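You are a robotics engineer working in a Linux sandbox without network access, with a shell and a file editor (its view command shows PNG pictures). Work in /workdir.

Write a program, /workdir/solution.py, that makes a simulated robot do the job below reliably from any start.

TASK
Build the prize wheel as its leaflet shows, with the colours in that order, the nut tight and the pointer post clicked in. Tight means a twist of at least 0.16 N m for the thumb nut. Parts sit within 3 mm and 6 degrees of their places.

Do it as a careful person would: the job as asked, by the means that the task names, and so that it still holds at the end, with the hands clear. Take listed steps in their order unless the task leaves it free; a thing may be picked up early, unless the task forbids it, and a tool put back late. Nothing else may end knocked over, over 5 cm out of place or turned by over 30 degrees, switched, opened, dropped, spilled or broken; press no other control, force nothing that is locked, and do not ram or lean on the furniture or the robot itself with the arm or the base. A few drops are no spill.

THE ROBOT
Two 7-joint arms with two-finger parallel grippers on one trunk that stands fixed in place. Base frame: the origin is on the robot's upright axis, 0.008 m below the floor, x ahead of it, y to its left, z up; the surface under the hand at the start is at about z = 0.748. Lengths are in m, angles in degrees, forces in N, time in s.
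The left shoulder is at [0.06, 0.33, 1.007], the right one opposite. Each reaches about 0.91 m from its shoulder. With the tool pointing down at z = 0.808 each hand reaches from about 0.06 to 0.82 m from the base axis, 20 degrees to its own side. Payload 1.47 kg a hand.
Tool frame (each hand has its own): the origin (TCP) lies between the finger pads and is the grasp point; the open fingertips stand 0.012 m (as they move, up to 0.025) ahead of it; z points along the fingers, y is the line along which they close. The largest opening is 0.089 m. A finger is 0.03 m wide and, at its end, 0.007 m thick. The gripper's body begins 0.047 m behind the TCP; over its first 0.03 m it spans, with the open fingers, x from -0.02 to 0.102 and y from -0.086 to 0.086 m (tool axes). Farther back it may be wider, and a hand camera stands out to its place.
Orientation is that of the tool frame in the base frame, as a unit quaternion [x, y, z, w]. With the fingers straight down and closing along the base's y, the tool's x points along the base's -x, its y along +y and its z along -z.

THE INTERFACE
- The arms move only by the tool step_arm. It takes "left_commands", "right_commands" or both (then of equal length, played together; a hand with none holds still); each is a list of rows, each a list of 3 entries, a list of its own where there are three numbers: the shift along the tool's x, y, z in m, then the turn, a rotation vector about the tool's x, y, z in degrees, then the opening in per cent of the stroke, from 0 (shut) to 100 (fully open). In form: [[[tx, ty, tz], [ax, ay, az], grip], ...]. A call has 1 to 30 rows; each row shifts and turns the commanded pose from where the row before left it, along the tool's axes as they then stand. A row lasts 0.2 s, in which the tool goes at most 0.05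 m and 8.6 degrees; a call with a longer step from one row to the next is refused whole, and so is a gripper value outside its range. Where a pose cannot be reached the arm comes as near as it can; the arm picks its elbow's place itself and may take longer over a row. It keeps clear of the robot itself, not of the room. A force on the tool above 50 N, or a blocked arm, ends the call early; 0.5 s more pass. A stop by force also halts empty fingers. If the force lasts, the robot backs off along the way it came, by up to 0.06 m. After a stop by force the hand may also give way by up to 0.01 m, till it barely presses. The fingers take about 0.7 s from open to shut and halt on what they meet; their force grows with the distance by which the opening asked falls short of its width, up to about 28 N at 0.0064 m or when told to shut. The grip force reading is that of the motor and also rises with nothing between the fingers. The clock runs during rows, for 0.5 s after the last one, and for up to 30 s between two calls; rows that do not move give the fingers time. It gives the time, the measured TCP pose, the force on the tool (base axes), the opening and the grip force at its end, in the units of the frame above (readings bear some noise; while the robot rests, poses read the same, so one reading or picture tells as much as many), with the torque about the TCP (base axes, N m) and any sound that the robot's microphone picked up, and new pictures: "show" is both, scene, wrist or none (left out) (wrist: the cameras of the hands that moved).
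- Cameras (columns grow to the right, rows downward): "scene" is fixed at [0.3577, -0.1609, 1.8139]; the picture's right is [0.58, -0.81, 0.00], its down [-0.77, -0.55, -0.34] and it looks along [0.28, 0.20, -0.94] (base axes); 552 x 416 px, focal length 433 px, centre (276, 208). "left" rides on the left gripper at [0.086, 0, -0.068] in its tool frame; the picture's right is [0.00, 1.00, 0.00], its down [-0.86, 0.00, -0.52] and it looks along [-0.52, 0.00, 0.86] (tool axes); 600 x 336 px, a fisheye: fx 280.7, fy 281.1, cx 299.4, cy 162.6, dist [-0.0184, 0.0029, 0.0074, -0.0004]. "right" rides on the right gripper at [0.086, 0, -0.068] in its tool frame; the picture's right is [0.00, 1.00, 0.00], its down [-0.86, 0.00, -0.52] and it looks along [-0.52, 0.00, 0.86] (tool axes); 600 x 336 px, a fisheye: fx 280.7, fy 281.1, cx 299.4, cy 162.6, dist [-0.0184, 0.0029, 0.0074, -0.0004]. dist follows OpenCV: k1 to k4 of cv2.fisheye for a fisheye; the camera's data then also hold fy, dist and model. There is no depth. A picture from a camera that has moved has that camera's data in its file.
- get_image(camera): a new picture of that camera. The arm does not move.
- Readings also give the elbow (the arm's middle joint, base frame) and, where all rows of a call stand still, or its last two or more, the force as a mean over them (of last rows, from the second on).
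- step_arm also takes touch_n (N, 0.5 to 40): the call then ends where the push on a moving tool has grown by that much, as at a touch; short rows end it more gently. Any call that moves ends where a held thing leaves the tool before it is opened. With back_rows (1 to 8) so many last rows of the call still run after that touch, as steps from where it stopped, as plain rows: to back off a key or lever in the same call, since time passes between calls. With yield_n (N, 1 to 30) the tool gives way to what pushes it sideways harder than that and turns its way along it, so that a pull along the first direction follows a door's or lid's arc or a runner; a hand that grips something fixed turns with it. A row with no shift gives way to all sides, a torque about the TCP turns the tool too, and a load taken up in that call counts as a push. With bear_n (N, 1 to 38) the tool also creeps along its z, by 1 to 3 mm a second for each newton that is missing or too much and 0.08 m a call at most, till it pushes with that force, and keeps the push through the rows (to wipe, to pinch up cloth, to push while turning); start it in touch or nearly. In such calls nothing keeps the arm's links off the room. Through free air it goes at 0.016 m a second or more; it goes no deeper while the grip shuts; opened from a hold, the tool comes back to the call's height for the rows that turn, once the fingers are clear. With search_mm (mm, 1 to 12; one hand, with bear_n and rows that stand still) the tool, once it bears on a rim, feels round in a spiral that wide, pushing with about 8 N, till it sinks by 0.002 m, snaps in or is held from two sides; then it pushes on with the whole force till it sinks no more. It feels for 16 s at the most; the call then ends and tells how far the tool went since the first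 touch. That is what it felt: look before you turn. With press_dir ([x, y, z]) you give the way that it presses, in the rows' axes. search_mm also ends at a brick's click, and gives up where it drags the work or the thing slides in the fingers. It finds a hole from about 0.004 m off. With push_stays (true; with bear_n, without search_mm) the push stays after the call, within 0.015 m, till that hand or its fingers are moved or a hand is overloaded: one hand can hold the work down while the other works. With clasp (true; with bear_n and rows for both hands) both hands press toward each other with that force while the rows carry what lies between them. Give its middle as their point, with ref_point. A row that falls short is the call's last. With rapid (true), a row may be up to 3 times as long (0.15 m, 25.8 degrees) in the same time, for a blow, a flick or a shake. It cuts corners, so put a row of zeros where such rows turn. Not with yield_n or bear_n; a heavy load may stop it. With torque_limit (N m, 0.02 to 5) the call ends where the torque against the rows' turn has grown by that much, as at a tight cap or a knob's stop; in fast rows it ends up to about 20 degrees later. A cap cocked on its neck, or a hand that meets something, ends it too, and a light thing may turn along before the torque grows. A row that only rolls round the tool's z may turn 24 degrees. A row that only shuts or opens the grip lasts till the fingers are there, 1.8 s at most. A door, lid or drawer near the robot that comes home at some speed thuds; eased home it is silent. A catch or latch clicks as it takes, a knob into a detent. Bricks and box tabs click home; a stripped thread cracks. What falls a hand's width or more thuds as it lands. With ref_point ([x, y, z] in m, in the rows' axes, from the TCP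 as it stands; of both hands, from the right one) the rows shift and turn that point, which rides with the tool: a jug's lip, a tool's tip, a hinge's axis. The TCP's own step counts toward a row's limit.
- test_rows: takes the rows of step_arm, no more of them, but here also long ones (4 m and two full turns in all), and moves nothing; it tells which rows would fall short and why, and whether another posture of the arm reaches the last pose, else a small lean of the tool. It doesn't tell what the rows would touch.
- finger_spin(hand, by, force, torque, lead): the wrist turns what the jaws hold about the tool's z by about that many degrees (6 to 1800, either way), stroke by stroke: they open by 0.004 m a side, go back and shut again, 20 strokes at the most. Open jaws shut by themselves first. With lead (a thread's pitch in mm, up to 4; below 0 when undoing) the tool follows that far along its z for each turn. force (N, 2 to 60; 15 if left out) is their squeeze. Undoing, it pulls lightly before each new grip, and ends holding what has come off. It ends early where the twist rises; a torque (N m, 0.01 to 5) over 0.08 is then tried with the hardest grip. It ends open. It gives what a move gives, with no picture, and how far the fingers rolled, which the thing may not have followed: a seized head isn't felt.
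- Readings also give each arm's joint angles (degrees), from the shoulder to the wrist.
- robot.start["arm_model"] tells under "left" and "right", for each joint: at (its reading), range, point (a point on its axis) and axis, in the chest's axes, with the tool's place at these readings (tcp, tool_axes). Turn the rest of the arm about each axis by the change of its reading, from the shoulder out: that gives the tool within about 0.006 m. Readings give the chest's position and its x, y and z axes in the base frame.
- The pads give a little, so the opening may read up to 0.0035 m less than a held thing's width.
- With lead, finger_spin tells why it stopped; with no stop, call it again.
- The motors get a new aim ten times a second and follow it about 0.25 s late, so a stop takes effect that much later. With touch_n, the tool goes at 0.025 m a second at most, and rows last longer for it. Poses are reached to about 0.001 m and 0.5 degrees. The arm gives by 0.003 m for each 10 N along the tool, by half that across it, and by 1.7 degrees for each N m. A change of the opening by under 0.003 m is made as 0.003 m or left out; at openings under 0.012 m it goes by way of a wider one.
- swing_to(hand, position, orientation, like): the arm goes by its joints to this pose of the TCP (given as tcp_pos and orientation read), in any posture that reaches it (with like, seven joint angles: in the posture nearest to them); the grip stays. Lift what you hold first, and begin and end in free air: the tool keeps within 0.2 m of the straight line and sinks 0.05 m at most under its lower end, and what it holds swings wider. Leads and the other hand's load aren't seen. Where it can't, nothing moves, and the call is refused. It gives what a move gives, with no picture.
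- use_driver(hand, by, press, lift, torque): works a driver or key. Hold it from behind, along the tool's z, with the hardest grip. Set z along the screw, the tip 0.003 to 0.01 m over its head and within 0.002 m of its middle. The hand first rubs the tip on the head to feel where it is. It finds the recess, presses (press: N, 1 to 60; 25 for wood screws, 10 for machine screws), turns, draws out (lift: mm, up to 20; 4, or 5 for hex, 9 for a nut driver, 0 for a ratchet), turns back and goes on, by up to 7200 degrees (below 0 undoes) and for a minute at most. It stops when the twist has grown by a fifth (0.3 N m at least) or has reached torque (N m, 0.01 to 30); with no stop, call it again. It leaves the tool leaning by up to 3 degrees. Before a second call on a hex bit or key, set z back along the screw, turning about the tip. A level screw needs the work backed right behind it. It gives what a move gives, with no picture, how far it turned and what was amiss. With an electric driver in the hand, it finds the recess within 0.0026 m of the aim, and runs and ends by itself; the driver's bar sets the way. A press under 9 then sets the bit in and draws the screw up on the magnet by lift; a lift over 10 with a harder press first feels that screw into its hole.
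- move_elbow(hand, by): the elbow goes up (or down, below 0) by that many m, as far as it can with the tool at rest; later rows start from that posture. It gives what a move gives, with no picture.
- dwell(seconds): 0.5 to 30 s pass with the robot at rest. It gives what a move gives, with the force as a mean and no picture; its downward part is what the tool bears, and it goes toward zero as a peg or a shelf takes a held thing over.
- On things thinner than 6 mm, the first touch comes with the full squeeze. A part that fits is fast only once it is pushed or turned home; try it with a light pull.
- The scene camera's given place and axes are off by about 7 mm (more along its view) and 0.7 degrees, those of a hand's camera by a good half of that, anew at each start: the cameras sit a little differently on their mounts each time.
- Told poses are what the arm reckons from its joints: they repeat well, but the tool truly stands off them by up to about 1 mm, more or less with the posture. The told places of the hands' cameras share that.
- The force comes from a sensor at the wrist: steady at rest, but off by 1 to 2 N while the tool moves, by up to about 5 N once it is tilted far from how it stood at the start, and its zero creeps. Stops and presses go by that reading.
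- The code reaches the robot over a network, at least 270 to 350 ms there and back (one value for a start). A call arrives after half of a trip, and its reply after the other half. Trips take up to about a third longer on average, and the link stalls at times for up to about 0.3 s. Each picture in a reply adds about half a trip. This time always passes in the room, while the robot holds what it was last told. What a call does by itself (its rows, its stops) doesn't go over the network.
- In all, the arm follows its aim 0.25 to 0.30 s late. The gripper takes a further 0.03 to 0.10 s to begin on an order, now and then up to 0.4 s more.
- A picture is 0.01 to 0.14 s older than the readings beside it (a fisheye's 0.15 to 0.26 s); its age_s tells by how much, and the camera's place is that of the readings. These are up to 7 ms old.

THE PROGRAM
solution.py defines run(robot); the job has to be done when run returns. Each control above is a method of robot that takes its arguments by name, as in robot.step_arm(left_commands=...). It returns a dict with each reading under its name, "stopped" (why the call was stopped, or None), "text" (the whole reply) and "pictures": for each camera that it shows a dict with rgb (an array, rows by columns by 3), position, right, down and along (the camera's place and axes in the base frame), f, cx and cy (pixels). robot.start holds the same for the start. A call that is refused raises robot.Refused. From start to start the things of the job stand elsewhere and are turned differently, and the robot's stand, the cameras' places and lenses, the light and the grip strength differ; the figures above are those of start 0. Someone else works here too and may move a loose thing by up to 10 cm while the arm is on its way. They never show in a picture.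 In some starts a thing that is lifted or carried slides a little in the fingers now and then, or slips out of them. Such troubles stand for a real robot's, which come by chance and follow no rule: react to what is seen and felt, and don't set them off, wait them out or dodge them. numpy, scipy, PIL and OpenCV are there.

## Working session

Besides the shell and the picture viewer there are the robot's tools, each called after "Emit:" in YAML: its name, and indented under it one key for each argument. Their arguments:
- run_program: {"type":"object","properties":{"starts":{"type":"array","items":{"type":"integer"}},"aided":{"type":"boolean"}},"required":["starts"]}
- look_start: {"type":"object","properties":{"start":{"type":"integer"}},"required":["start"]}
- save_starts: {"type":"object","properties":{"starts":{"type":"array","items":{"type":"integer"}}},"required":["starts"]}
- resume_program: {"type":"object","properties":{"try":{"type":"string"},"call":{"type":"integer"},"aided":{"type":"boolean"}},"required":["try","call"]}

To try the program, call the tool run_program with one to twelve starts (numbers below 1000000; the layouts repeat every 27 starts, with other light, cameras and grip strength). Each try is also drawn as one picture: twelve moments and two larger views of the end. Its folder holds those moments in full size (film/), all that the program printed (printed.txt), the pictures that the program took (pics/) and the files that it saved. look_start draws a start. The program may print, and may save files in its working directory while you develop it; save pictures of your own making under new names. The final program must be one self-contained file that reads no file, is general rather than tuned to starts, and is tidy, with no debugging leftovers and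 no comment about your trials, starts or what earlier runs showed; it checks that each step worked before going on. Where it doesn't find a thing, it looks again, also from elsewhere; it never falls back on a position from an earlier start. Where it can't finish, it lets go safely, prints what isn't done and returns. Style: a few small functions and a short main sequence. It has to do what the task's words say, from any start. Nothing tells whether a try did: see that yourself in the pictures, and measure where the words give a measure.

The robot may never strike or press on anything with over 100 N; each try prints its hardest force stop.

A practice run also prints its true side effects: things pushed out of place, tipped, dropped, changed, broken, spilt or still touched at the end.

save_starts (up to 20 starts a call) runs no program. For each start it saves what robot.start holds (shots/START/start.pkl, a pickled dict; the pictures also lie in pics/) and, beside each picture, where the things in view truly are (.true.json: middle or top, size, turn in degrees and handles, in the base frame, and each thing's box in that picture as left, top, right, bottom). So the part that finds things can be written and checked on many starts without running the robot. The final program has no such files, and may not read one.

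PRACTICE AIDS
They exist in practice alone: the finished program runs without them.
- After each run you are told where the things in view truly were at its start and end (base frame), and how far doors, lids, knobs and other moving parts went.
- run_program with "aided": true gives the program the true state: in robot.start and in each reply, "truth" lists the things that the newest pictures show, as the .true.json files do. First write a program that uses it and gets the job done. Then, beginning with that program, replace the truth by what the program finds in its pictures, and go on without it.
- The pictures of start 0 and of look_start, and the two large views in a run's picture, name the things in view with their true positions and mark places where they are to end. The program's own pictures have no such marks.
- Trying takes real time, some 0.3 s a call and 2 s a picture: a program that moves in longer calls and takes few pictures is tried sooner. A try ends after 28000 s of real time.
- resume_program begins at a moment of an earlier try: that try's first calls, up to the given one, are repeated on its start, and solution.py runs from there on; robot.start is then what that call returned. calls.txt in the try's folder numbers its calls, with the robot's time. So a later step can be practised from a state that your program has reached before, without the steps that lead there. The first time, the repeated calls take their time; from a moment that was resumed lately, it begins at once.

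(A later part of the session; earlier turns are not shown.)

```bash
cd /workdir && cat src/a_camera.py src/b_parts.py src/c_vision.py
```

```text
"""Builds the prize wheel. Lengths are in mm and angles in degrees; a pose is a 4x4 matrix in the base frame."""
from collections import namedtuple

import cv2
import numpy as np
from numpy.linalg import inv, norm
from scipy.spatial import ConvexHull, KDTree
from scipy.spatial.transform import Rotation


class Trouble(Exception):
    """A step did not work out."""


# ---------------------------------------------------------------- poses

def frame(shift=(0, 0, 0), turn=(0, 0, 0)):
    pose = np.eye(4)
    pose[:3, :3], pose[:3, 3] = cv2.Rodrigues(np.radians(turn))[0], shift
    return pose


def flat(x=0, y=0, z=0, yaw=0):
    return frame((x, y, z), (0, 0, yaw))


def tool_pose(x, y, z, yaw, tilt, cant=0):
    """The tool pointing down with its camera toward yaw, the fingers leaning that way by tilt and sideways by cant."""
    return flat(x, y, z, yaw) @ frame(turn=(180 + cant, 0, 0)) @ frame(turn=(0, tilt, 0))


def raised(pose, height):
    return flat(z=height) @ pose


def about(pivot, change):
    """The motion that shifts and turns by change in the pivot's axes."""
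    return pivot @ frame(change[:3], change[3:]) @ inv(pivot)


def between(start, end):
    """The shift and the turn that lead from start to end, in the axes of start."""
    step = inv(start) @ end
    return step[:3, 3], Rotation.from_matrix(step[:3, :3]).as_rotvec(degrees=True)


def apply(pose, points):
    return np.asarray(points) @ pose[:3, :3].T + pose[:3, 3]


def bearing_of(vector):
    return np.degrees(np.arctan2(vector[1], vector[0]))


def yaw_of(pose):
    return bearing_of(pose[:, 0])


def wrap(angle, period=360):
    return (angle + period / 2) % period - period / 2


def apart(a, b):
    return norm(a[:2, 3] - b[:2, 3])


def unit(vectors):
    return vectors / (norm(vectors, axis=-1, keepdims=True) + 1e-12)


def lattice(*axes):
    return np.stack(np.meshgrid(*axes, indexing='ij'), -1).reshape(-1, len(axes)).astype(float)


def fingertip(opening):
    """How far the fingertips stand ahead of the TCP."""
    return np.sqrt(55 ** 2 - (opening / 2 - 9) ** 2) - 30


# ---------------------------------------------------------------- pictures

class View:
    """A picture from an arm's camera."""

    def __init__(self, picture, arm):
        self.lens, self.mount, self.bias = picture, arm.mount, arm.bias
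        self.told = frame(np.multiply(picture['position'], 1000))
        self.told[:3, :3] = np.transpose([picture[axis] for axis in ('right', 'down', 'along')])
        rgb = cv2.GaussianBlur(np.float32(picture['rgb']) / 255, (0, 0), 0.7)
        self.lab, self.tone = cv2.cvtColor(rgb, cv2.COLOR_RGB2Lab), np.log(rgb + 0.02)
        self.clear = np.zeros(rgb.shape[:2], np.uint8)
        cv2.circle(self.clear[3:-20], (int(picture['cx']), int(picture['cy'])), 275, 1, -1)
        margin = 0.5 if arm.mount.any() else 7
        pad, tip, half = arm.opening / 2 - margin, fingertip(arm.opening) + margin, 15 + margin
        finger = np.vstack([lattice((-half, half), (pad, pad + 2 * margin + thick), [tip - back]) for thick, back in ((8, 0), (18, 52))])
        knuckle = lattice((-20, 20), (pad + 4, pad + 48), (-47, tip - 42))
        for part in (finger, knuckle, finger * (1, -1, 1), knuckle * (1, -1, 1)):
            cv2.fillConvexPoly(self.clear, cv2.convexHull(np.int32(self.project(apply(arm.pose, part)))), 0)

    def camera(self):
        return frame(self.bias) @ self.told @ frame(self.mount[:3], self.mount[3:])

    def shows(self, points):
        return sample(self.clear, self.project(points)[None], cv2.INTER_NEAREST)[0] > 0

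    def tones(self, points):
        """The colours of those of the points that it shows."""
        return sample(self.tone, self.project(points)[None])[0, self.shows(points)]

    def project(self, points):
        x, y, z = np.moveaxis(apply(inv(self.camera()), points), -1, 0)
        radius = np.hypot(x, y) + 1e-9
        angle = np.arctan2(radius, z)
        scale = angle * np.polyval([*self.lens['dist'][::-1], 1], angle ** 2) / radius
        return np.stack([self.lens['cx'] + self.lens['f'] * scale * x, self.lens['cy'] + self.lens['fy'] * scale * y], -1)


def sample(image, pixels, method=cv2.INTER_LINEAR):
    return cv2.remap(image, np.float32(pixels), None, method)


# ---------------------------------------------------------------- the kit

def ring(radius, count=32):
    angles = np.arange(count) * 2 * np.pi / count
    return radius / np.cos(np.pi / count) * np.c_[np.cos(angles), np.sin(angles)]


def oblong(length, width, x=0, yaw=0):
    corners = np.array([(-1, -1, 0), (1, -1, 0), (1, 1, 0), (-1, 1, 0)]) * (length / 2, width / 2, 0)
    return apply(flat(yaw=yaw) @ flat(x), corners)[:, :2]


def level(outline, height):
    return np.c_[outline, np.full(len(outline), height)]


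class Shape:
    """Convex prisms (outline, bottom, top), further edges (outline, heights), and fillers: prisms whose edges don't show.

    It looks the same after a turn by period (0: round). Its grips tell, for turns of the hand about its z axis,
    its width between the pads, how far above its underside the fingertips stay, and what speaks against that grip.
    Each of its falls (a yaw and the turn about x and y that undoes it) leaves it lying as another shape, gripped at the pinch.
    """

    def __init__(self, prisms, lines=(), period=360, grips=(), fillers=(), stand=np.eye(4), falls=(), pinch=(0, 0, 0)):
        self.period, self.grips, self.stand = period, grips, stand
        self.twist = {0: 0, 45: 22}.get(period, 6)
        loops = [level(outline, height) for outline, *heights in [*prisms, *lines] for height in heights]
        sides = [side for loop in loops for side in zip(loop, np.roll(loop, -1, 0))]
        for outline, bottom, top in prisms:
            if len(outline) < 5 and top - bottom > 10:
                sides += zip(level(outline, bottom), level(outline, top))
        marks = [(a + (b - a) * (i + 0.5) / count, unit(b - a)) for a, b in sides
                 for count in [max(1, int(norm(b - a) ** 0.6 - 1))] for i in range(count)]
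        self.points = apply(stand, [point for point, _ in marks])
        self.ahead = apply(stand, [point + 0.1 * tangent for point, tangent in marks])
        self.corners = [apply(stand, np.vstack([level(outline, z) for z in heights])) for outline, *heights in [*prisms, *fillers]]
        faces = [np.unique(ConvexHull(corners).equations.round(5), axis=0) for corners in self.corners]
        self.faces, self.firsts = np.vstack(faces), np.cumsum([0] + [len(f) for f in faces[:-1]])
        self.radius, self.height = np.hypot(*np.vstack(self.corners)[:, :2].T).max(), np.vstack(self.corners)[:, 2].max()
        self.fallen = []
        for yaw, *turn in falls:
            lying = self.resting(inv(frame(pinch) @ flat(yaw=yaw) @ frame(turn=(*turn, 0))))
            across = apply(lying, np.vstack(self.corners))[:, 1]
            lying[1, 3] -= (across.min() + across.max()) / 2
            self.fallen.append(Shape(prisms, lines, period if 180 in turn else 360, by_faces(0, np.ptp(across), 1.5), fillers, lying))

    def resting(self, pose):
        """The pose, raised or lowered so that the shape's lowest corner is at height zero."""
        return raised(pose, -apply(pose, np.vstack(self.corners))[:, 2].min())


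class Thing:
    def __init__(self, name, shape, colour):
        self.name, self.upright, self.shape, self.colour, self.pose = name, shape, shape, colour, None

    def tipped(self):
        return self.shape is not self.upright

    def outside(self, points):
        """How far the points lie outside each of its faces."""
        return apply(inv(self.pose), points) @ self.shape.faces[:, :3].T + self.shape.faces[:, 3]

    def distance(self, points):
        return np.maximum.reduceat(self.outside(points), self.shape.firsts, 1).min(1)

    def hides(self, points, eye):
        near, far = self.outside(points) + 0.2, self.outside([eye]) + 0.2
        crossing = near / (near - far + 1e-9)
        enter = np.maximum.reduceat(np.where(near > far, crossing, 0), self.shape.firsts, 1)
        leave = np.minimum.reduceat(np.where(near > far, 1, crossing), self.shape.firsts, 1)
        return (np.maximum(enter, 0) < leave).any(1)


def move(things, motion):
    for thing in things:
        thing.pose = motion @ thing.pose


def all_round(width, floor, blind=0):
    """Grips on a round shank; blind is the drawback of having the camera on the side of the x axis."""
    return [(turn, width, floor, blind * max(np.cos(np.radians(turn)), 0)) for turn in range(0, 360, 15)]


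def by_faces(turn, width, floor, drawback=0, skew=0):
    """Grips from two opposite sides, up to skew off square; the closing jaws turn the part straight."""
    return [(turn + side + off, width, floor, drawback + abs(off) * 1.5) for side in (0, 180) for off in range(-skew, skew + 1, 6)]


PEG_RADIUS, SOCKET_RADIUS, SPINDLE_TOP = 88.8, 125.7, 70
THREAD_LENGTH, PITCH, TIGHT = 7.5, 1.25, 0.22
FOOT = Shape([(ring(79.8, 60), 0, 10), (oblong(62, 30, 108.5), 0, 7), (oblong(23.8, 28, SOCKET_RADIUS), 0, 23),
              (ring(4, 12), 0, SPINDLE_TOP)], [(oblong(14.3, 19.4, SOCKET_RADIUS), 23)])
BEARING = Shape([(ring(19.8), 0, 10)], [(ring(4.2, 12), 10)], 0, all_round(39.8, 1.5), falls=[(0, 0, 90)], pinch=(0, 0, 5))
RIBS = [oblong(86, 2.7, 59, 22.5 + 45 * k) for k in range(8)]
DISC = Shape([], [(ring(16), 27), (ring(105.1, 60), 10), (ring(102, 60)[::-1], 10)] + [(rib, 10.2) for rib in RIBS], 45, all_round(32, 12),
             [(ring(16), 5, 27), (ring(105, 60), 0, 8)])
WEDGE = Shape([(np.array([(19.5, 6.5), (19.5, -6.5), *[(100.2 * np.cos(a), 100.2 * np.sin(a)) for a in np.linspace(-0.379, 0.379, 9)]])
                - (PEG_RADIUS, 0), 0, 6)], grips=all_round(12, 8.5, 6), fillers=[(ring(6, 10), 0, 24)],
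              falls=[(49, -46, 142), (-49, 46, 142)], pinch=(-29, 0, 3))
COVER = Shape([(ring(25.9), 0, 18.3)], [(ring(3.8, 12)[::-1], 18.3)], 0, all_round(51.8, 3), falls=[(0, 0, 90)], pinch=(0, 0, 9))
NUT = Shape([(ring(14.3), 6, 16)], [(ring(4, 12), 16)], 0, all_round(29, 3), [(ring(8, 12), 0, 6)],
            falls=[(0, 0, 90), (0, 0, 180)], pinch=(0, 0, 11))
POST = Shape([(oblong(12, 18), 0, 56), (oblong(6, 10), 56, 69.5)], period=180, grips=by_faces(0, 18, 32),
             falls=[(0, 0, 90), (90, 0, 90)], pinch=(0, 0, 38))
POINTER = Shape([(oblong(22.2, 24.2), 0, 15.5), (np.array([(11, -11.8), (52.5, 0), (11, 11.8)]), 0, 4)],
                [(oblong(6.6, 10)[::-1], 0, 15.5)],
                grips=by_faces(0, 24, 2, 0, 24) + by_faces(90, 22, 6, 15, 24) + by_faces(45, 28, 6, 60, 12) + by_faces(135, 28, 6, 60, 12),
                falls=[(90, 0, 90), (-90, 0, 90), (0, 0, 90), (0, 0, 180)], pinch=(0, 0, 4))
HOLDER = Shape([(oblong(40, 80), 0, 14)], period=180)
LEAFLET = Shape([(np.array([(-96, 0), (97, 0), (38, 265)]), -210, 210)], stand=frame(turn=(90, 0, 0)))
SPOT = Shape([(ring(3, 6), -1, 0)], grips=all_round(0, 0))
LEAFLET_HEM = Shape([(oblong(24, 424, -85), 0, 1)])


# ---------------------------------------------------------------- measuring by edges

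# Which way the colour (in Lab) changes on entering a thing of that colour; for the others, any change is an edge.
ENTERING = {'red': (0, 0.85, 0.5), 'yellow': (0, 0, 1), 'green': (0, -0.85, 0.5), 'blue': (0, 0, -1), 'white': (1, 0, 0)}


def visible_edges(view, things, others):
    """Points on the things' edges that the view can show, points a little further along, and the change of colour there."""
    eye, edges = view.camera()[:3, 3], []
    for thing in things:
        points = apply(thing.pose, thing.shape.points)
        side = np.sign((eye - points) @ (thing.pose @ thing.shape.stand)[:3, 2])
        edges.append((points, apply(thing.pose, thing.shape.ahead), np.outer(side, ENTERING.get(thing.colour, (0, 0, 0)))))
    points, ahead, entering = map(np.vstack, zip(*edges))
    shown = view.shows(points)
    for thing in {*things, *others}:
        shown[shown] = ~thing.hides(points[shown], eye)
    return points[shown], ahead[shown], entering[shown]


def edge_peaks(view, pixels, across, entering, reach):
    """The four strongest colour steps on a line through each pixel: where they lie and how much they count."""
    steps = np.arange(-reach - 1, reach + 1.1, 0.5)
    line = pixels[:, None] + steps[:, None] * across[:, None]
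    strip = sum(sample(view.lab, line + across[:, None, ::-1] * (k, -k), cv2.INTER_CUBIC) for k in (-1, 0, 1)) / 3
    change = strip[:, 2:] - strip[:, :-2]
    slope = np.where(entering.any(1)[:, None], (change * entering[:, None]).sum(2).clip(0), norm(change, axis=2))
    before, here, after = slope[:, :-2], slope[:, 1:-1], slope[:, 2:]
    peak = here * (here >= before) * (here > after) * sample(view.clear, line[:, 2:-2], cv2.INTER_NEAREST)
    place = steps[2:-2] + np.clip((before - after) / np.minimum(before - 2 * here + after, -1e-6), -1, 1) / 4
    best = np.argsort(-peak, 1)[:, :4]
    strength = np.take_along_axis(peak, best, 1) ** 2
    return np.take_along_axis(place, best, 1), strength / (strength + 6)


def best_match(slopes, places, weights, reach):
    """The unknowns (in units of their spread) that put the most points on edges, and each point's match."""
    guesses = np.random.default_rng(0).uniform(-1.2, 1.2, (40, slopes.shape[1]))
    guesses[0] = 0
    for blur in np.geomspace(max(reach / 6, 0.7), 0.7, 10):
        misses = places - (guesses @ slopes.T)[..., None]
        matches = weights * np.exp(-0.5 * (misses / blur) ** 2)
        miss, match = np.take_along_axis(misses, matches.argmax(2)[..., None], 2)[..., 0], matches.max(2)
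        stiffness = slopes.T * match[:, None] @ slopes + np.eye(slopes.shape[1])
        guesses += np.linalg.solve(stiffness, (match * miss @ slopes - guesses)[..., None])[..., 0]
    best = np.argmax(match.sum(1) - (guesses ** 2).sum(1))
    return guesses[best], match[best]


def fit(views, things, spread, others=(), pivot=None, mount_spread=(0,) * 6):
    """Moves the things as one until their edges lie on those in the views, and gives the share that do.

    spread bounds the shift and the turn in the pivot's axes; with mount_spread the camera's mount is fitted too.
    """
    pivot = things[0].pose if pivot is None else pivot
    spread = np.array([*spread, *mount_spread], float)
    for share in (1, 0.5, 0.25):
        changes, rows = np.diag(spread * share)[spread > 0], []
        for view in views:
            points, ahead, entering = visible_edges(view, things, others)
            if len(points) < 12:
                continue
            pixels = view.project(points)
            across = unit(view.project(ahead) - pixels)[:, ::-1] * (1, -1)
            moves = [about(view.camera(), -change[6:]) @ about(pivot, change[:6]) for change in changes / 100]
            slopes = np.transpose([((view.project(apply(move, points)) - pixels) * across).sum(1) * 100 for move in moves])
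            reach = int(min(2 + 1.3 * norm(slopes, axis=1).max(), 40))
            rows.append((slopes, *edge_peaks(view, pixels, across, entering, reach)))
        if not rows:
            return 0
        amounts, match = best_match(*map(np.vstack, zip(*rows)), reach)
        change = amounts @ changes
        views[0].mount += change[6:]
        move(things, about(pivot, change[:6]))
    return match.mean()


def fit_from(starts, views, things, spread, others=(), pivot=None):
    """Fits from each of the starts (a pose of the first thing, how unlikely it is) and keeps the best outcome."""
    trials = []
    for pose, doubt in starts:
        move(things, pose @ inv(things[0].pose))
        trials.append((fit(views, things, spread, others, pivot) - doubt, things[0].pose))
    match, pose = max(trials, key=lambda trial: trial[0])
    move(things, pose @ inv(things[0].pose))
    return match


# ---------------------------------------------------------------- finding by colour and outline

# Bounds of hue, chroma and lightness, all taken against the table's own colour.
COLOURS = {
    'red': ((15, 48), (0.35, 9), (-9, 9)),
    'yellow': ((68, 100), (0.35, 9), (-9, 9)),
    'green': ((112, 178), (0.18, 9), (-9, 9)),
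    'blue': ((-140, -85), (0.12, 9), (-9, 9)),
    'wood': ((52, 71), (0.3, 0.9), (-9, 9)),
    'black': ((-180, 180), (0, 0.25), (-9, 0)),
    'white': ((-180, 180), (0, 0.3), (-0.2, 9)),
    'paper': ((-180, 180), (0, 0.3), (-0.2, 9)),
    'steel': ((-180, 180), (0, 0.35), (-0.7, 9)),
    'brass': ((60, 110), (0, 9), (-9, 9)),
    'table': ((-180, 180), (0, 0.06), (-0.6, 0.25)),
    'shaded table': ((-160, -100), (0, 0.16), (-0.6, 0.15)),
}
CELL = 2


def edge_field(image, faint):
    """Two channels that tell the direction of the edges in an image, whatever their contrast."""
    across, down = (np.atleast_3d(cv2.Scharr(image, -1, *order)) / 32 for order in ((1, 0), (0, 1)))
    field = np.dstack([(across ** 2 - down ** 2).sum(2), (2 * across * down).sum(2)])
    return field / (norm(field, axis=2, keepdims=True) + np.float32(faint ** 2))


def overlap(image, pattern):
    return cv2.filter2D(image, -1, pattern, borderType=cv2.BORDER_CONSTANT)


def has_colour(tone, colour):
    """Black counts by its depth, pale and shiny things by their warmth or glare: so they stand out in any light or shadow."""
    red, green, blue = np.moveaxis(tone, -1, 0)
    tint = (red - green, (red + green) / 2 - blue)
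    hue, chroma, lightness = bearing_of(tint), np.hypot(*tint), (red + green + blue) / 3
    inside = np.all([(low <= value) & (value <= high) for value, (low, high) in zip((hue, chroma, lightness), COLOURS[colour])], 0)
    if colour in ('white', 'paper', 'steel', 'brass'):
        glare = (lightness > 0.15) & (chroma < 0.3)
        return (inside | glare) * np.clip((red - blue) / 0.11 + lightness.clip(0) / 0.3, -1, 1.2)
    return inside * (-2 * lightness if colour == 'black' else 1)


class Plan:
    """What some views show of low things on a level plane, as seen from straight above."""

    def __init__(self, views, middle, half):
        self.views, self.middle, self.half = views, middle, half
        xs, ys = (np.arange(-h, h, CELL) + m for h, m in zip(half, middle))
        self.points = lattice(xs, ys, [middle[2]]).reshape(len(xs), len(ys), 3)
        tone = edges = total = 0
        for view in views:
            pixels = view.project(self.points + (0, 0, 8))
            weight = sample(view.clear, pixels, cv2.INTER_NEAREST) * unit(view.camera()[:3, 3] - self.points)[..., 2] ** 12
            weight = np.float32(weight[..., None])
            image = sample(view.tone, pixels)
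            tone, edges, total = tone + weight * image, edges + weight * edge_field(image, 0.04), total + weight
        self.seen, self.edges = total[..., 0] > 1e-7, cv2.GaussianBlur(edges / (total + 1e-12), (0, 0), 0.7)
        self.tone = tone / (total + 1e-12)

    def raised(self, height):
        return Plan(self.views, np.add(self.middle, (0, 0, height)), self.half)

    def mask(self, colour):
        return np.float32(has_colour(self.tone, colour) * self.seen)

    def best_place(self, shape, colour, allowed, turns=None):
        """Where among the allowed places a shape's colour and outline suit best: a score up to 1 and the pose."""
        turns = np.arange(0, shape.period or 1, 6) if turns is None else turns
        mask, half, found = self.mask(colour), int(shape.radius / CELL) + 8, []
        for turn in turns:
            inside = np.zeros((2 * half + 1,) * 2, np.float32)
            for corners in shape.corners:
                outline = apply(flat(yaw=turn), corners)[:, 1::-1] / CELL + half
                cv2.fillConvexPoly(inside, cv2.convexHull(np.int32(outline * 16)), 1, shift=4)
            around = cv2.dilate(inside, np.ones((11, 11))) - cv2.dilate(inside, np.ones((5, 5)))
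            rim = edge_field(cv2.GaussianBlur(inside, (0, 0), 0.8), 0.4)
            rim /= norm(rim, axis=2).sum()
            filled = overlap(mask, inside / inside.sum() - around / around.sum()).clip(0, 1)
            edged = sum(map(overlap, cv2.split(self.edges), cv2.split(rim))).clip(0)
            score = allowed * np.sqrt(filled * edged) / overlap(np.float32(self.seen), inside / inside.sum()).clip(0.7)
            found.append((score.max(), flat(*self.points.reshape(-1, 3)[score.argmax()], turn)))
        return max(found, key=lambda place: place[0])
```

```bash
cd /workdir && cat src/d_arm.py src/z_dev.py; cat mk.sh lg.sh one.sh; ls runs | tail -15; head -c 3500 runs/040_start2717/log.txt
```

```text
# ---------------------------------------------------------------- the arms

FULL_OPENING = 88.8
UPPER_ARM, FOREARM, WRIST_OFFSET, HAND_LENGTH = 297.7, 351.2, 76, 247
HAND_BODY = np.vstack([lattice((50, 68, 86, 104), (-20, 0, 20), (-47, -75, -102))]
                      + [level(ring(40, 12) * (0.8 if z > -100 else 1, 1.1), z) for z in range(-75, -300, -35)])


def finger_points(opening):
    tip = fingertip(opening)
    sections = [(15, 7 + back / 5, tip - back) for back in (0, 8, 15, 22, 30)]
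    sections += [(15, 0, tip), (17, 22, tip - 45), (20, 42, -47), (20, 42, -77)]
    return np.vstack([lattice((-half, 0, half), (-opening / 2 - out, opening / 2 + out), [z]) for half, out, z in sections])


class Arm:
    def __init__(self, robot, hand):
        self.robot, self.hand, self.side = robot, hand, 1 if hand == 'left' else -1
        self.shoulder = np.add(robot.start['chest position'], robot.start['arm_model'][hand]['point'][0]) * 1000
        self.mount, self.bias, self.table_tone = np.zeros(6), np.zeros(3), 0
        self.grip, self.load, self.hold = FULL_OPENING, None, None
        self.read(robot.start)

    def read(self, reply, aim=None):
        """Takes in a reply. Rows count from the aim, which is the measured pose unless a plain move ran to its end."""
        turn = Rotation.from_quat(reply[self.hand + '_orientation']).as_rotvec(degrees=True)
        self.pose = frame(np.multiply(reply[self.hand + '_tcp_pos'], 1000) + self.bias, turn)
        self.aim = self.pose if aim is None or reply['stopped'] else aim
        self.opening, self.roll = reply[self.hand + '_grip_width'] * 1000, self.side * reply[self.hand + '_joint angles'][6]
        if self.load:
            self.load.pose = self.pose @ self.hold
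            if self.opening < min(width for _, width, _, _ in self.load.shape.grips) / 2:
                name, self.load = self.load.name, None
                raise Trouble(f'the {name} slipped out')
        return reply

    def call(self, control, aim=None, **arguments):
        try:
            return self.read(control(**arguments), aim)
        except self.robot.Refused as refusal:
            raise Trouble(f'the {self.hand} arm refused: {refusal}') from None

    def posture(self, pose):
        """The joint angles with the elbow up for this pose, the wrist's place and the reach that is to spare."""
        along, camera_side = pose[:3, 2], pose[:3, 0]
        flange = pose[:3, 3] - HAND_LENGTH * along - self.shoulder
        out = unit(flange * (1, 1, 0))
        offset = unit(out - along * (out @ along))
        wrist = flange - WRIST_OFFSET * offset
        span = np.clip(norm(wrist), 60, UPPER_ARM + FOREARM - 1)
        elbow = 22.9 + np.degrees(np.arccos((span ** 2 - UPPER_ARM ** 2 - FOREARM ** 2) / (2 * UPPER_ARM * FOREARM)))
        lift = 10.2 + np.degrees(np.arccos((span ** 2 + UPPER_ARM ** 2 - FOREARM ** 2) / (2 * span * UPPER_ARM)))
        lean = bearing_of((wrist[2], wrist @ out)) - lift
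        pitch = 180 - bearing_of((-along[2], along @ out)) - lean - elbow
        roll = bearing_of((offset @ camera_side, np.cross(camera_side, offset) @ along))
        joints = [-self.side * bearing_of(out), lean, 0, elbow, 0, pitch, self.side * roll]
        return joints, wrist + self.shoulder, min(UPPER_ARM + FOREARM - norm(wrist), norm(wrist) - 175)

    def azimuth(self, place):
        return bearing_of(place[:2] - self.shoulder[:2])

    def body(self, pose, opening):
        """Points on the hand and the wrist at this pose."""
        wrist = self.posture(pose)[1]
        housing = lattice((-50, 0, 50), self.side * np.array([-50, 10, 70, 125]), (-48, 48))
        return np.vstack([apply(pose, finger_points(opening)), apply(pose, HAND_BODY), apply(flat(*wrist, self.azimuth(wrist)), housing)])

    def swing(self, pose):
        self.call(self.robot.swing_to, pose, hand=self.hand, like=np.clip(self.posture(pose)[0], -174, 174).tolist(),
                  position=((pose[:3, 3] - self.bias) / 1000).tolist(), orientation=Rotation.from_matrix(pose[:3, :3]).as_quat().tolist())
        if norm(between(self.pose, pose)[0]) > 8:
            raise Trouble(f'the {self.hand} arm was held up')

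    def follow(self, poses, **options):
        """Moves through the poses, one row each."""
        steps = [between(start, end) for start, end in zip([self.aim, *poses], poses)]
        rows = [[(shift / 1000).tolist(), turn.tolist(), 100 * min(self.grip / FULL_OPENING, 1)] for shift, turn in steps]
        return self.call(self.robot.step_arm, None if 'bear_n' in options else poses[-1], **{self.hand + '_commands': rows}, **options)

    def line(self, goal, step=15, **options):
        shift, turn = between(self.aim, goal)
        count = int(np.clip(max(norm(shift) / step, norm(turn) / 5) + 1, 1, 30))
        return self.follow([self.aim @ frame(shift * share, turn * share) for share in np.linspace(0, 1, count + 1)[1:]], **options)

    def touches(self, goal, step=2, force=3):
        """Moves toward the goal and tells whether it met something on the way."""
        return bool(self.line(goal, step, touch_n=force)['stopped'])

    def press(self, force, **options):
        return self.follow([self.aim] * 10, bear_n=force, press_dir=(-self.aim[2, :3]).tolist(), **options)

    def clicks(self, force):
        """Presses down, giving way sideways, and tells whether a click was heard. The swing takes the push off again."""
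        text = self.press(force, yield_n=1.5)['text']
        self.swing(self.pose)
        return 'snap' in text or 'click' in text

    def spin(self, angle, **options):
        """Spins a nut along its thread. Gives how far the fingers rolled and why they stopped."""
        rolled, stopped, way = 0, None, 1 if angle > 0 else -1
        for _ in range(6):
            if not stopped and rolled < abs(angle):
                reply = self.call(self.robot.finger_spin, hand=self.hand, by=900 * way, lead=PITCH * way, **options)
                rolled, stopped = rolled + abs(reply['fingers rolled']), reply['stopped']
        self.grip = self.opening
        return rolled, stopped or ''

    def take(self, thing):
        self.load, self.hold = thing, inv(self.pose) @ thing.pose

    def jaws(self, opening):
        self.grip = opening
        self.follow([self.aim])

    def release(self):
        self.load = None
        self.jaws(self.opening + 12)

    def view(self):
        return View(self.follow([self.aim] * 2, show='wrist')['pictures'][self.hand], self)


# ================= development only =================
import pickle, time, traceback, os
np.set_printoptions(suppress=True, precision=1, linewidth=220)
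_D = dict(n=0, t=0, truth=[], log=None, bench=None, img={}, depth=0)
def LOG(*a):
    if _D['log'] is None: _D['log'] = open('log.txt', 'w')
    __import__('builtins').print(*a, file=_D['log'], flush=True)
class _Robot:
    def __init__(s, r): s.r = r; s.start = r.start; s.Refused = r.Refused
    def __getattr__(s, name):
        def call(**kw):
            _D['n'] += 1
            hand = kw.get('hand') or ('left' if 'left_commands' in kw else 'right')
            opts = {k: v for k, v in kw.items() if k not in ('hand', 'left_commands', 'right_commands', 'position', 'orientation', 'like', 'press_dir')}
            try: r = getattr(s.r, name)(**kw)
            except s.Refused as e:
                LOG('   #', _D['n'], name, hand, 'REFUSED', e, kw); raise
            _D['pics'] = _D.get('pics', 0) + len(r.get('pictures') or ())
            if r.get('truth'): _D['truth'] = r['truth']
            if 'time_s' not in r: return r
            ex = [l[:150] for l in r['text'].split('\n') if l and not l.startswith(('left_', 'right_', 'chest', 'time_s', 'picture', 'truth')) and 'joints allow' not in l]
            LOG('   #', _D['n'], r['time_s'], name[:5], hand[0], len(kw.get(hand + '_commands', [])) or '', opts or '', np.array(r[hand + '_tcp_pos']) * 1000, 'F', r[hand + '_ft_force'], 'Tz', r[hand + '_wrist_torque'][2], 'w', round(r[hand + '_grip_width'] * 1000, 1),
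                np.int32(r[hand + '_joint angles']) if name == 'swing_to' else '', ex or '')
            if any('heard' in l and 'snap' not in l for l in ex): print('#', _D['n'], [l for l in ex if 'heard' in l])
            return r
        return call
def _true(thing):
    best = None
    for t in _D['truth']:
        n = t['name']
        if not all(w in n for w in thing.name.split()) or (thing.name == 'pointer' and 'post' in n): continue
        c = np.array(t['centre']) * 1000; p = flat(c[0], c[1], t['foot_top_z'][0] * 1000, t['yaw'] + 90)
        p = p @ (flat(-30.3) if 'foot' in n else flat(28.8) if 'wedge' in n else flat(yaw=180) @ flat(-20.3) if n == 'red pointer' else flat())
        if best is None or apart(p, thing.pose) < best[0]: best = apart(p, thing.pose), p, t
    if best is None: return ''
    return f"err {(thing.pose - best[1])[:3, 3]} {wrap(yaw_of(thing.pose) - yaw_of(best[1]), thing.shape.period or .01):.1f} tilt {best[2]['tilt']}"
_view_init = View.__init__
def _vi(self, picture, arm):
    _view_init(self, picture, arm); self.state = dict(mount=arm.mount.copy(), bias=arm.bias.copy(), pose=arm.pose, opening=arm.opening, hand=arm.hand, lens={k: v for k, v in picture.items() if k != 'rgb'})
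View.__init__ = _vi
_fit = fit
def fit(views, things, spread, others=(), pivot=None, **kw):
    if len(views) == 1 and _D['bench']:
        b = _D['bench']; _D.setdefault('fits', []).append(dict(n=_D['n'], pic=_D['pics'], arm=views[0].state, things=[b.things.index(t) for t in things], poses=[t.pose for t in b.things],
                                                               spread=spread, others=[b.things.index(t) for t in others], pivot=pivot, truth=_D['truth'], top=b.top))
    p0 = things[0].pose; pv = p0 if pivot is None else pivot
    q = _fit(views, things, spread, others, pivot, **kw)
    if 'quiet' in _D:
        _D['quiet'].append((round(float(q), 2), [things[0].upright, *things[0].upright.fallen].index(things[0].shape), round(p0[2, 3] - _D['bench'].top))); return q
    LOG('  fit', things[0].name, len(things), round(q, 2), *between(pv, things[0].pose @ inv(p0) @ pv), 'at', things[0].pose[:3, 3], round(yaw_of(things[0].pose), 1), _true(things[0]) if len(views) == 1 else '', views[0].mount.round(2).tolist() if kw else '')
    if len(views) == 1:
        v = views[0]; key = _D['n']
        if key not in _D['img']:
            img = ((v.lens['rgb'][..., ::-1] / 255.) ** .75 * 255).astype(np.uint8); img[v.clear == 0] = img[v.clear == 0] * (1, .7, .7)
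            _D['img'] = {key: cv2.resize(img, None, fx=2, fy=2, interpolation=cv2.INTER_CUBIC)}; col = (255, 0, 255)
        else: col = (255, 255, 0)
        img = _D['img'][key]
        for u in (v.project(visible_edges(v, things, others)[0]) + .5) * 2 - .5: cv2.circle(img, (int(round(u[0])), int(round(u[1]))), 1, col, -1)
        cv2.imwrite(f'fit_{key:03d}.jpg', img[::-1, ::-1][:, 200:1000])
    return q
_find = find
def find(b, thing, plan, *a, **kw):
    views = plan.views
    if not kw.get('dropped'): return _find(b, thing, plan, *a)
    _D.setdefault('fits', []).append(dict(seek=1, n=_D['n'], pic=_D['pics'], arm=views[-1].state, views=[v.state for v in views], things=[b.things.index(thing)], poses=[t.pose for t in b.things],
        truth=_D['truth'], top=b.top, axes=b.axes, hw=b.half_width, tones=[a.table_tone for a in b.arms], built=[b.things.index(t) for t in b.built]))
    _D['quiet'] = []; r = _find(b, thing, plan, *a, **kw); q = _D.pop('quiet')
    LOG('  FIND', thing.name, r, 'shape', [thing.upright, *thing.upright.fallen].index(thing.shape), *([] if thing.pose is None else [thing.pose[:3, 3] - (0, 0, b.top), round(yaw_of(thing.pose)), 'lean', round(np.degrees(np.arccos(min(thing.pose[2, 2], 1)))), _true(thing)]), sorted(q)[::-1][:4])
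    ims = []
    for v in views[-2:] if thing.pose is not None else []:
        img = cv2.resize(((v.lens['rgb'][..., ::-1] / 255.) ** .75 * 255).astype(np.uint8), None, fx=2, fy=2, interpolation=cv2.INTER_CUBIC)
        for u in (v.project(visible_edges(v, [thing], b.others())[0]) + .5) * 2 - .5: cv2.circle(img, (int(round(u[0])), int(round(u[1]))), 1, (255, 0, 255), -1)
        ims.append(cv2.getRectSubPix(img, (300, 300), tuple(map(float, np.clip(2 * v.project(thing.pose[:3, 3]), 150, (1050, 520)))))[::-1, ::-1])
    if ims: cv2.imwrite(f"seek_{_D['n']:03d}.jpg", np.hstack(ims))
    return r
_best_place = Plan.best_place
def _bp(self, shape, colour, *a):
    r = _best_place(self, shape, colour, *a); 'quiet' in _D or LOG('  place', colour, round(shape.radius), round(float(r[0]), 2), r[1][:3, 3], round(yaw_of(r[1]))); return r
Plan.best_place = _bp
def _wrap(name):
    f = globals()[name]
    def g(*a, **k):
        what = ' '.join(x.name if isinstance(x, Thing) else x.hand for x in a if isinstance(x, (Thing, Arm)))
        t = time.process_time(); LOG('>', name, what)
        if isinstance(a[0], Bench): _D['bench'] = a[0]
        if name == 'assemble': _save(a[0])
        try: r = f(*a, **k)
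        except Trouble as e:
            if not getattr(e, 'said', 0): e.said = 1; LOG('! TROUBLE', name, what, e); _DROP or print('#', _D['n'], end=' ')
            raise
        if name == 'read_leaflet': _D['colours'] = r
        if isinstance(r, Grasp): LOG('<', name, what, round(r.cost, 1), r.arm and (r.arm.hand, round(bearing_of(r.tool[:, 1]) + 90), round(bearing_of((-r.tool[2, 2], r.tool[2, 0])))), 'cpu', round(time.process_time() - t, 1))
        elif isinstance(r, (bool, np.bool_, float, str)) or name == 'read_leaflet': LOG('<', name, what, r)
        return r
    globals()[name] = g
def _save(b):
    pickle.dump(dict(colours=_D.get('colours'), top=b.top, axes=b.axes, hw=b.half_width, clutter=np.int16(b.clutter.data[b.beyond(level(b.clutter.data, 0)) < 160]), poses=[t.pose for t in b.things], built=[b.things.index(t) for t in b.built],
                     arms=[(a.mount, a.bias, a.table_tone) for a in b.arms]), open(f"state_{_D['n']:03d}.pkl", 'wb'))
for _n in 'survey feel_table calibrate read_leaflet assemble fetch best_grasp locate seek take_hold set_down bring slide_on lay_in screw_on click_in check_seat let_go review set_wheel_straight turn_wheel lift relay_grasp drag_clear'.split(): _wrap(_n)
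_DROP = {}
if _DROP:
    _print = print
    def print(*a, **k):
        if not (a[0] == 'Mishap:' and 'slipped' in str(a[1])): _print(_D['n'], *a, **k)
    _rng = np.random.default_rng(int(time.time() * 1000) % 2 ** 31); _swing = Arm.swing; _left = {}
    def _dropswing(self, pose):
        t = self.load; far = apart(self.aim, pose)
        if t and _left.setdefault(t, _DROP.get(t.name.split()[-1], 0)) > 0 and (_rng.random() < .35 or apart(pose, _D['bench'].foot.pose) < (135 if t.name[:2] == 'po' else 100)):
            if _DROP.get('high'): pose = raised(pose, _DROP['high']); self.line(raised(self.aim, _DROP['high']))
            if _DROP.get('flip') and t.upright in (WEDGE, POINTER, NUT):
                pose = raised(self.aim, _D['bench'].top + 62 - t.pose[2, 3]); self.line(pose); a = _rng.uniform(-50, 50) + self.azimuth(pose[:3, 3])
                pose = about(flat(*pose[:3, 3], a), (0, 0, 0, 0, -_rng.uniform(40, 55) + bearing_of((-pose[2, 2], pose[2, 0])), 0)) @ pose; self.line(pose)
            _left[t] -= 1; shift, turn = between(self.aim, pose); n = int(max(norm(shift) / 24, norm(turn) / 7, 2)) + 1; k = int(_rng.integers(0, n)); w = self.opening
            ps = [self.aim @ frame(shift * s, turn * s) for s in np.linspace(0, 1, n + 1)]; ps += [ps[-1]] * 2
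            rows = [[(a / 1000).tolist(), b.tolist(), (w + 12) / .888 if i >= k else 0] for i, (a, b) in enumerate(between(p, q) for p, q in zip(ps, ps[1:]))]
            self.load = None; self.call(self.robot.step_arm, pose, **{self.hand + '_commands': rows}); t.pose = pose @ self.hold
            self.jaws(FULL_OPENING); self.line(stand_off(self.aim, 50)); v = self.view(); cv2.imwrite(f"drop_{_D['n']:03d}.jpg", v.lens['rgb'][..., ::-1])
            LOG('DROP', t.name, k, n, 'h', round(t.pose[2, 3] - _D['bench'].top), _true(t)); self.line(pose); self.load = t; self.jaws(0)
        _swing(self, pose)
    Arm.swing = _dropswing
    if _DROP.get('skip'):
        _asm = assemble; _seek = seek
        def seek(b, t):
            _left[t.name] = _left.get(t.name, 0) + 1
            if _left[t.name] > 7: raise KeyError(t.name)
            _seek(b, t)
        def assemble(b, t, *a, **k):
            _left[t.name] = 0
            try: _asm(b, t, *a, **k)
            except (Trouble, KeyError) as e: print('SKIP', t.name); LOG('SKIP', t.name); let_go(b)
_RESUME = None
if _RESUME:
    _S = pickle.loads(_RESUME); _todo = _S['built'][1:]; _assemble = assemble
    def survey(b):
        b.top, b.axes, b.half_width = _S['top'], _S['axes'], _S['hw']; b.clutter = KDTree(_S['clutter']) if 'clutter' in _S else None
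        for t, p in zip(b.things, _S['poses']): t.pose = p
        for a, v in zip(b.arms, _S['arms']): a.mount, a.bias, a.table_tone = v
        _D['n'] = _S['n']
    def read_leaflet(b): return _S.get('colours') or ['red', 'yellow', 'blue', 'green'] * 2
    def assemble(b, *a, **k):
        if _todo: b.built.append(b.things[_todo.pop(0)])
        else: _assemble(b, *a, **k)
_run = run
def run(robot):
    try: _run(_Robot(robot))
    except Exception: LOG(traceback.format_exc()); print(traceback.format_exc()[-700:])
    pickle.dump(_D.get('fits'), open('fits.pkl', 'wb'))
    print('calls', _D['n'], 'cpu', round(time.process_time()))
#!/bin/bash
# mk.sh [final | runs/X/state_N.pkl]
cd /workdir; cat src/[a-y]_*.py > solution.py; [ "$1" = final ] || cat src/z_dev.py >> solution.py
python - "$1" <<'P'
import sys,ast,pickle,re
s=open('/workdir/solution.py').read(); a=sys.argv[1]
if a.endswith('.pkl'):
    d=pickle.load(open(a,'rb')); d['n']=int(re.search(r'state_(\d+)',a)[1]); s=s.replace('_RESUME = None','_RESUME = %r'%pickle.dumps(d)); open('/workdir/solution.py','w').write(s)
import os
if os.environ.get('DROP'): s=s.replace('_DROP = {}','_DROP = dict(%s)'%os.environ['DROP']); open('/workdir/solution.py','w').write(s)
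ast.parse(s); print(s.count('\n'),'lines')
P
#!/bin/bash
# lg.sh run from [to]
L=$(ls -d /workdir/runs/$1/ | tail -1)log.txt
sed -n "/$2/,/${3:-ZZZZ}/p" $L | grep -v "^   #.* swing [lr] .*\] *$\|^> \|  place" | sed 's/; the commanded pose.*//; s/; the comm.*//; s/the force on the tool changed by as much as was asked/TOUCH/; s/ (\(left\|right\) hand)//; s/the \(left\|right\) tool went since the first touch/went/; s/ step_//; s/stopped in //; s/^   //' | tr -d "'{}\"" | tr -s ' ' | cut -c1-${W:-190}
#!/bin/bash
# one.sh state.pkl 'code using b'
cd /workdir; ./mk.sh $1; cat >> solution.py <<P
def build(b):
    survey(b); b.built = [b.things[i] for i in _S['built']]
    near = lambda x, y: min((w for w in b.wedges if w not in b.built), key=lambda w: apart(w.pose, flat(x, y)))
    $2
P
038_start1042
038_start30
039_start27
040_start2706
040_start2707
040_start2711
040_start2712
040_start2713
040_start2714
040_start2717
040_start2718
040_start2720
040_start2721
040_start2722
040_start2723
> survey 
   # 1 1.8 swing r   [ 370.4 -240.5 1081.4] F [0.1, 0.1, 0.0] Tz 0.0 w 88.8 [ 16 -30   0 126   0  84 -93] 
   # 2 3.7 swing r   [ 364.8 -369.9 1077.6] F [-0.2, 0.3, 0.0] Tz 0.0 w 88.8 [ -6 -33   0 128   0  84 -46] 
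   # 3 5.7 swing r   [ 359.9 -500.5 1074.9] F [-0.2, 0.0, 0.0] Tz 0.0 w 88.8 [-29 -25   0 124   0  82   0] 
   # 4 7.8 swing l   [ 414.1  244.9 1086.4] F [0.3, 0.0, 0.1] Tz 0.0 w 88.8 [  13  -21   -1  118    2   84 -108] 
   # 5 9.9 swing l   [ 437.2  242.2 1083.3] F [0.5, 0.1, 0.0] Tz -0.01 w 88.8 [ 11 -21   0 120   4  76 -50] 
   # 6 12.2 swing l   [ 460.   240.2 1079.8] F [-0.4, 0.2, -0.3] Tz -0.01 w 88.8 [ 10 -21   2 122  -1  69  13] 
   # 7 13.4 step_ l 2 {'show': 'wrist'} [ 460.   240.2 1079.8] F [0.0, 0.1, 0.0] Tz 0.0 w 88.8  
   # 8 15.2 swing l   [ 580.4  240.3 1080.3] F [-0.5, 0.2, 0.5] Tz -0.01 w 88.8 [  9  -7   2 113  -5  51  13] 
   # 9 16.4 step_ l 2 {'show': 'wrist'} [ 580.4  240.4 1079.9] F [-0.2, 0.4, 0.4] Tz -0.02 w 88.8  
   # 10 17.9 swing l   [ 680.2  240.5 1080.5] F [0.0, 0.4, 0.6] Tz -0.03 w 88.8 [  8   4   1 106  -9  34  15] 
   # 11 19.2 step_ l 2 {'show': 'wrist'} [ 680.1  239.8 1080.2] F [-0.4, 0.2, 0.3] Tz -0.02 w 88.8  
   # 12 20.9 swing l   [ 520.1  370.6 1077.6] F [-0.2, 0.5, 0.4] Tz -0.02 w 88.8 [ -6 -17   2 122  -2  57  12] 
   # 13 22.4 swing l   [ 359.8  500.2 1075.2] F [-0.1, 0.1, 0.5] Tz 0.01 w 88.8 [-29 -26   0 124   0  81   0] 
   # 14 23.9 swing r   [ 409.8 -369.8 1077.8] F [-0.1, 0.1, -0.1] Tz 0.0 w 88.8 [ -6 -28   0 126   0  77   9] 
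   # 15 26.1 swing r   [ 460.2 -241.2 1080. ] F [-0.3, 0.0, 0.2] Tz 0.0 w 88.8 [ 12 -21   0 122  -2  69  14] 
   # 16 28.1 step_ r 2 {'show': 'wrist'} [ 459.9 -239.8 1079.6] F [-0.1, -0.2, -0.1] Tz 0.0 w 88.8  
   # 17 29.7 swing r   [ 580.4 -240.7 1079.9] F [-0.2, 0.0, 0.1] Tz 0.01 w 88.8 [ 11  -7   0 113  -5  52  13] 
   # 18 30.9 step_ r 2 {'show': 'wrist'} [ 580.2 -239.7 1079.9] F [-0.2, 0.1, 0.0] Tz 0.0 w 88.8  
   # 19 32.4 swing r   [ 680.1 -240.7 1079.4] F [-0.4, 0.0, 0.2] Tz -0.01 w 88.8 [ 10   5   0 106  -9  34  15] 
   # 20 33.6 step_ r 2 {'show': 'wrist'} [ 680.  -239.6 1080.2] F [-0.4, -0.1, 0.3] Tz 0.0 w 88.8  
  place black 140 0.91 [600. -76. 745.] 0
  fit foot 1 0.45 [0.2 1.7 0. ] [ 0.   0.  -5.7] at [600.2 -74.3 745. ] -5.7  
  place white 105 0.81 [ 518. -304.  745.] 0
  fit disc 1 0.31 [1.3 1.4 0. ] [0.  0.  5.3] at [ 519.3 -302.6  745. ] 5.3  
  place paper 233 0.52 [ 880. -100.  745.] 0
  fit leaflet 1 0.47 [ 1.3 -6.4  0. ] [ 0.   0.  -0.3] at [ 881.3 -106.4  745. ] -0.3  
  place red 70 0.93 [660.  62. 745.] 0
  fit red wedge 1 0.51 [1.8 4.9 0. ] [ 0.   0.  -0.3] at [661.8  66.9 745. ] -0.3  
  place yellow 70 0.92 [386. 286. 745.] 78
  fit yellow wedge 1 0.55 [0.8 1.7 0. ] [0.  0.  1.8] at [384.5 287.2 745. ] 79.8  
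  place green 70 0.83 [686. 358. 745.] 96
  fit green wedge 1 0.67 [ 2.1 -1.4  0. ] [ 0.  0. -3.] at [687.2 360.2 745. ] 93.0  
  place blue 70 0.89 [374. 128. 745.] 24
  fit blue wedge 1 0.41 [-3.4 -0.7  0. ] [ 0.   0.  -0.1] at [371.2 126.  745. ] 23.9  
  place red 70 0.89 [620. 150. 745.] 180
  fit red wedge 1 0.47 [0.6 0.2 0. ] [ 0.   0.  -0.8] at [619.4 149.8 745. ] 179.2  
  place yellow 70 0.88 [492. 282. 745.] 174
  fit yellow wedge 1 0.59 [0.2 1.5 0. ] [0.  0.  3.1] at [491.6 280.5 745. ] 177.1  
  place green 70 0.82 [474. 158. 745.] -174
  fit green wedge 1 0.49 [0.9 2.1 0. ] [0.  0.  1.3] at [473.4 155.8 745. ] -172.7  
  place blue 70 0.82 [680. 230. 745.] 0
  fit blue wedge 1 0.49 [-1.  -0.3  0
```

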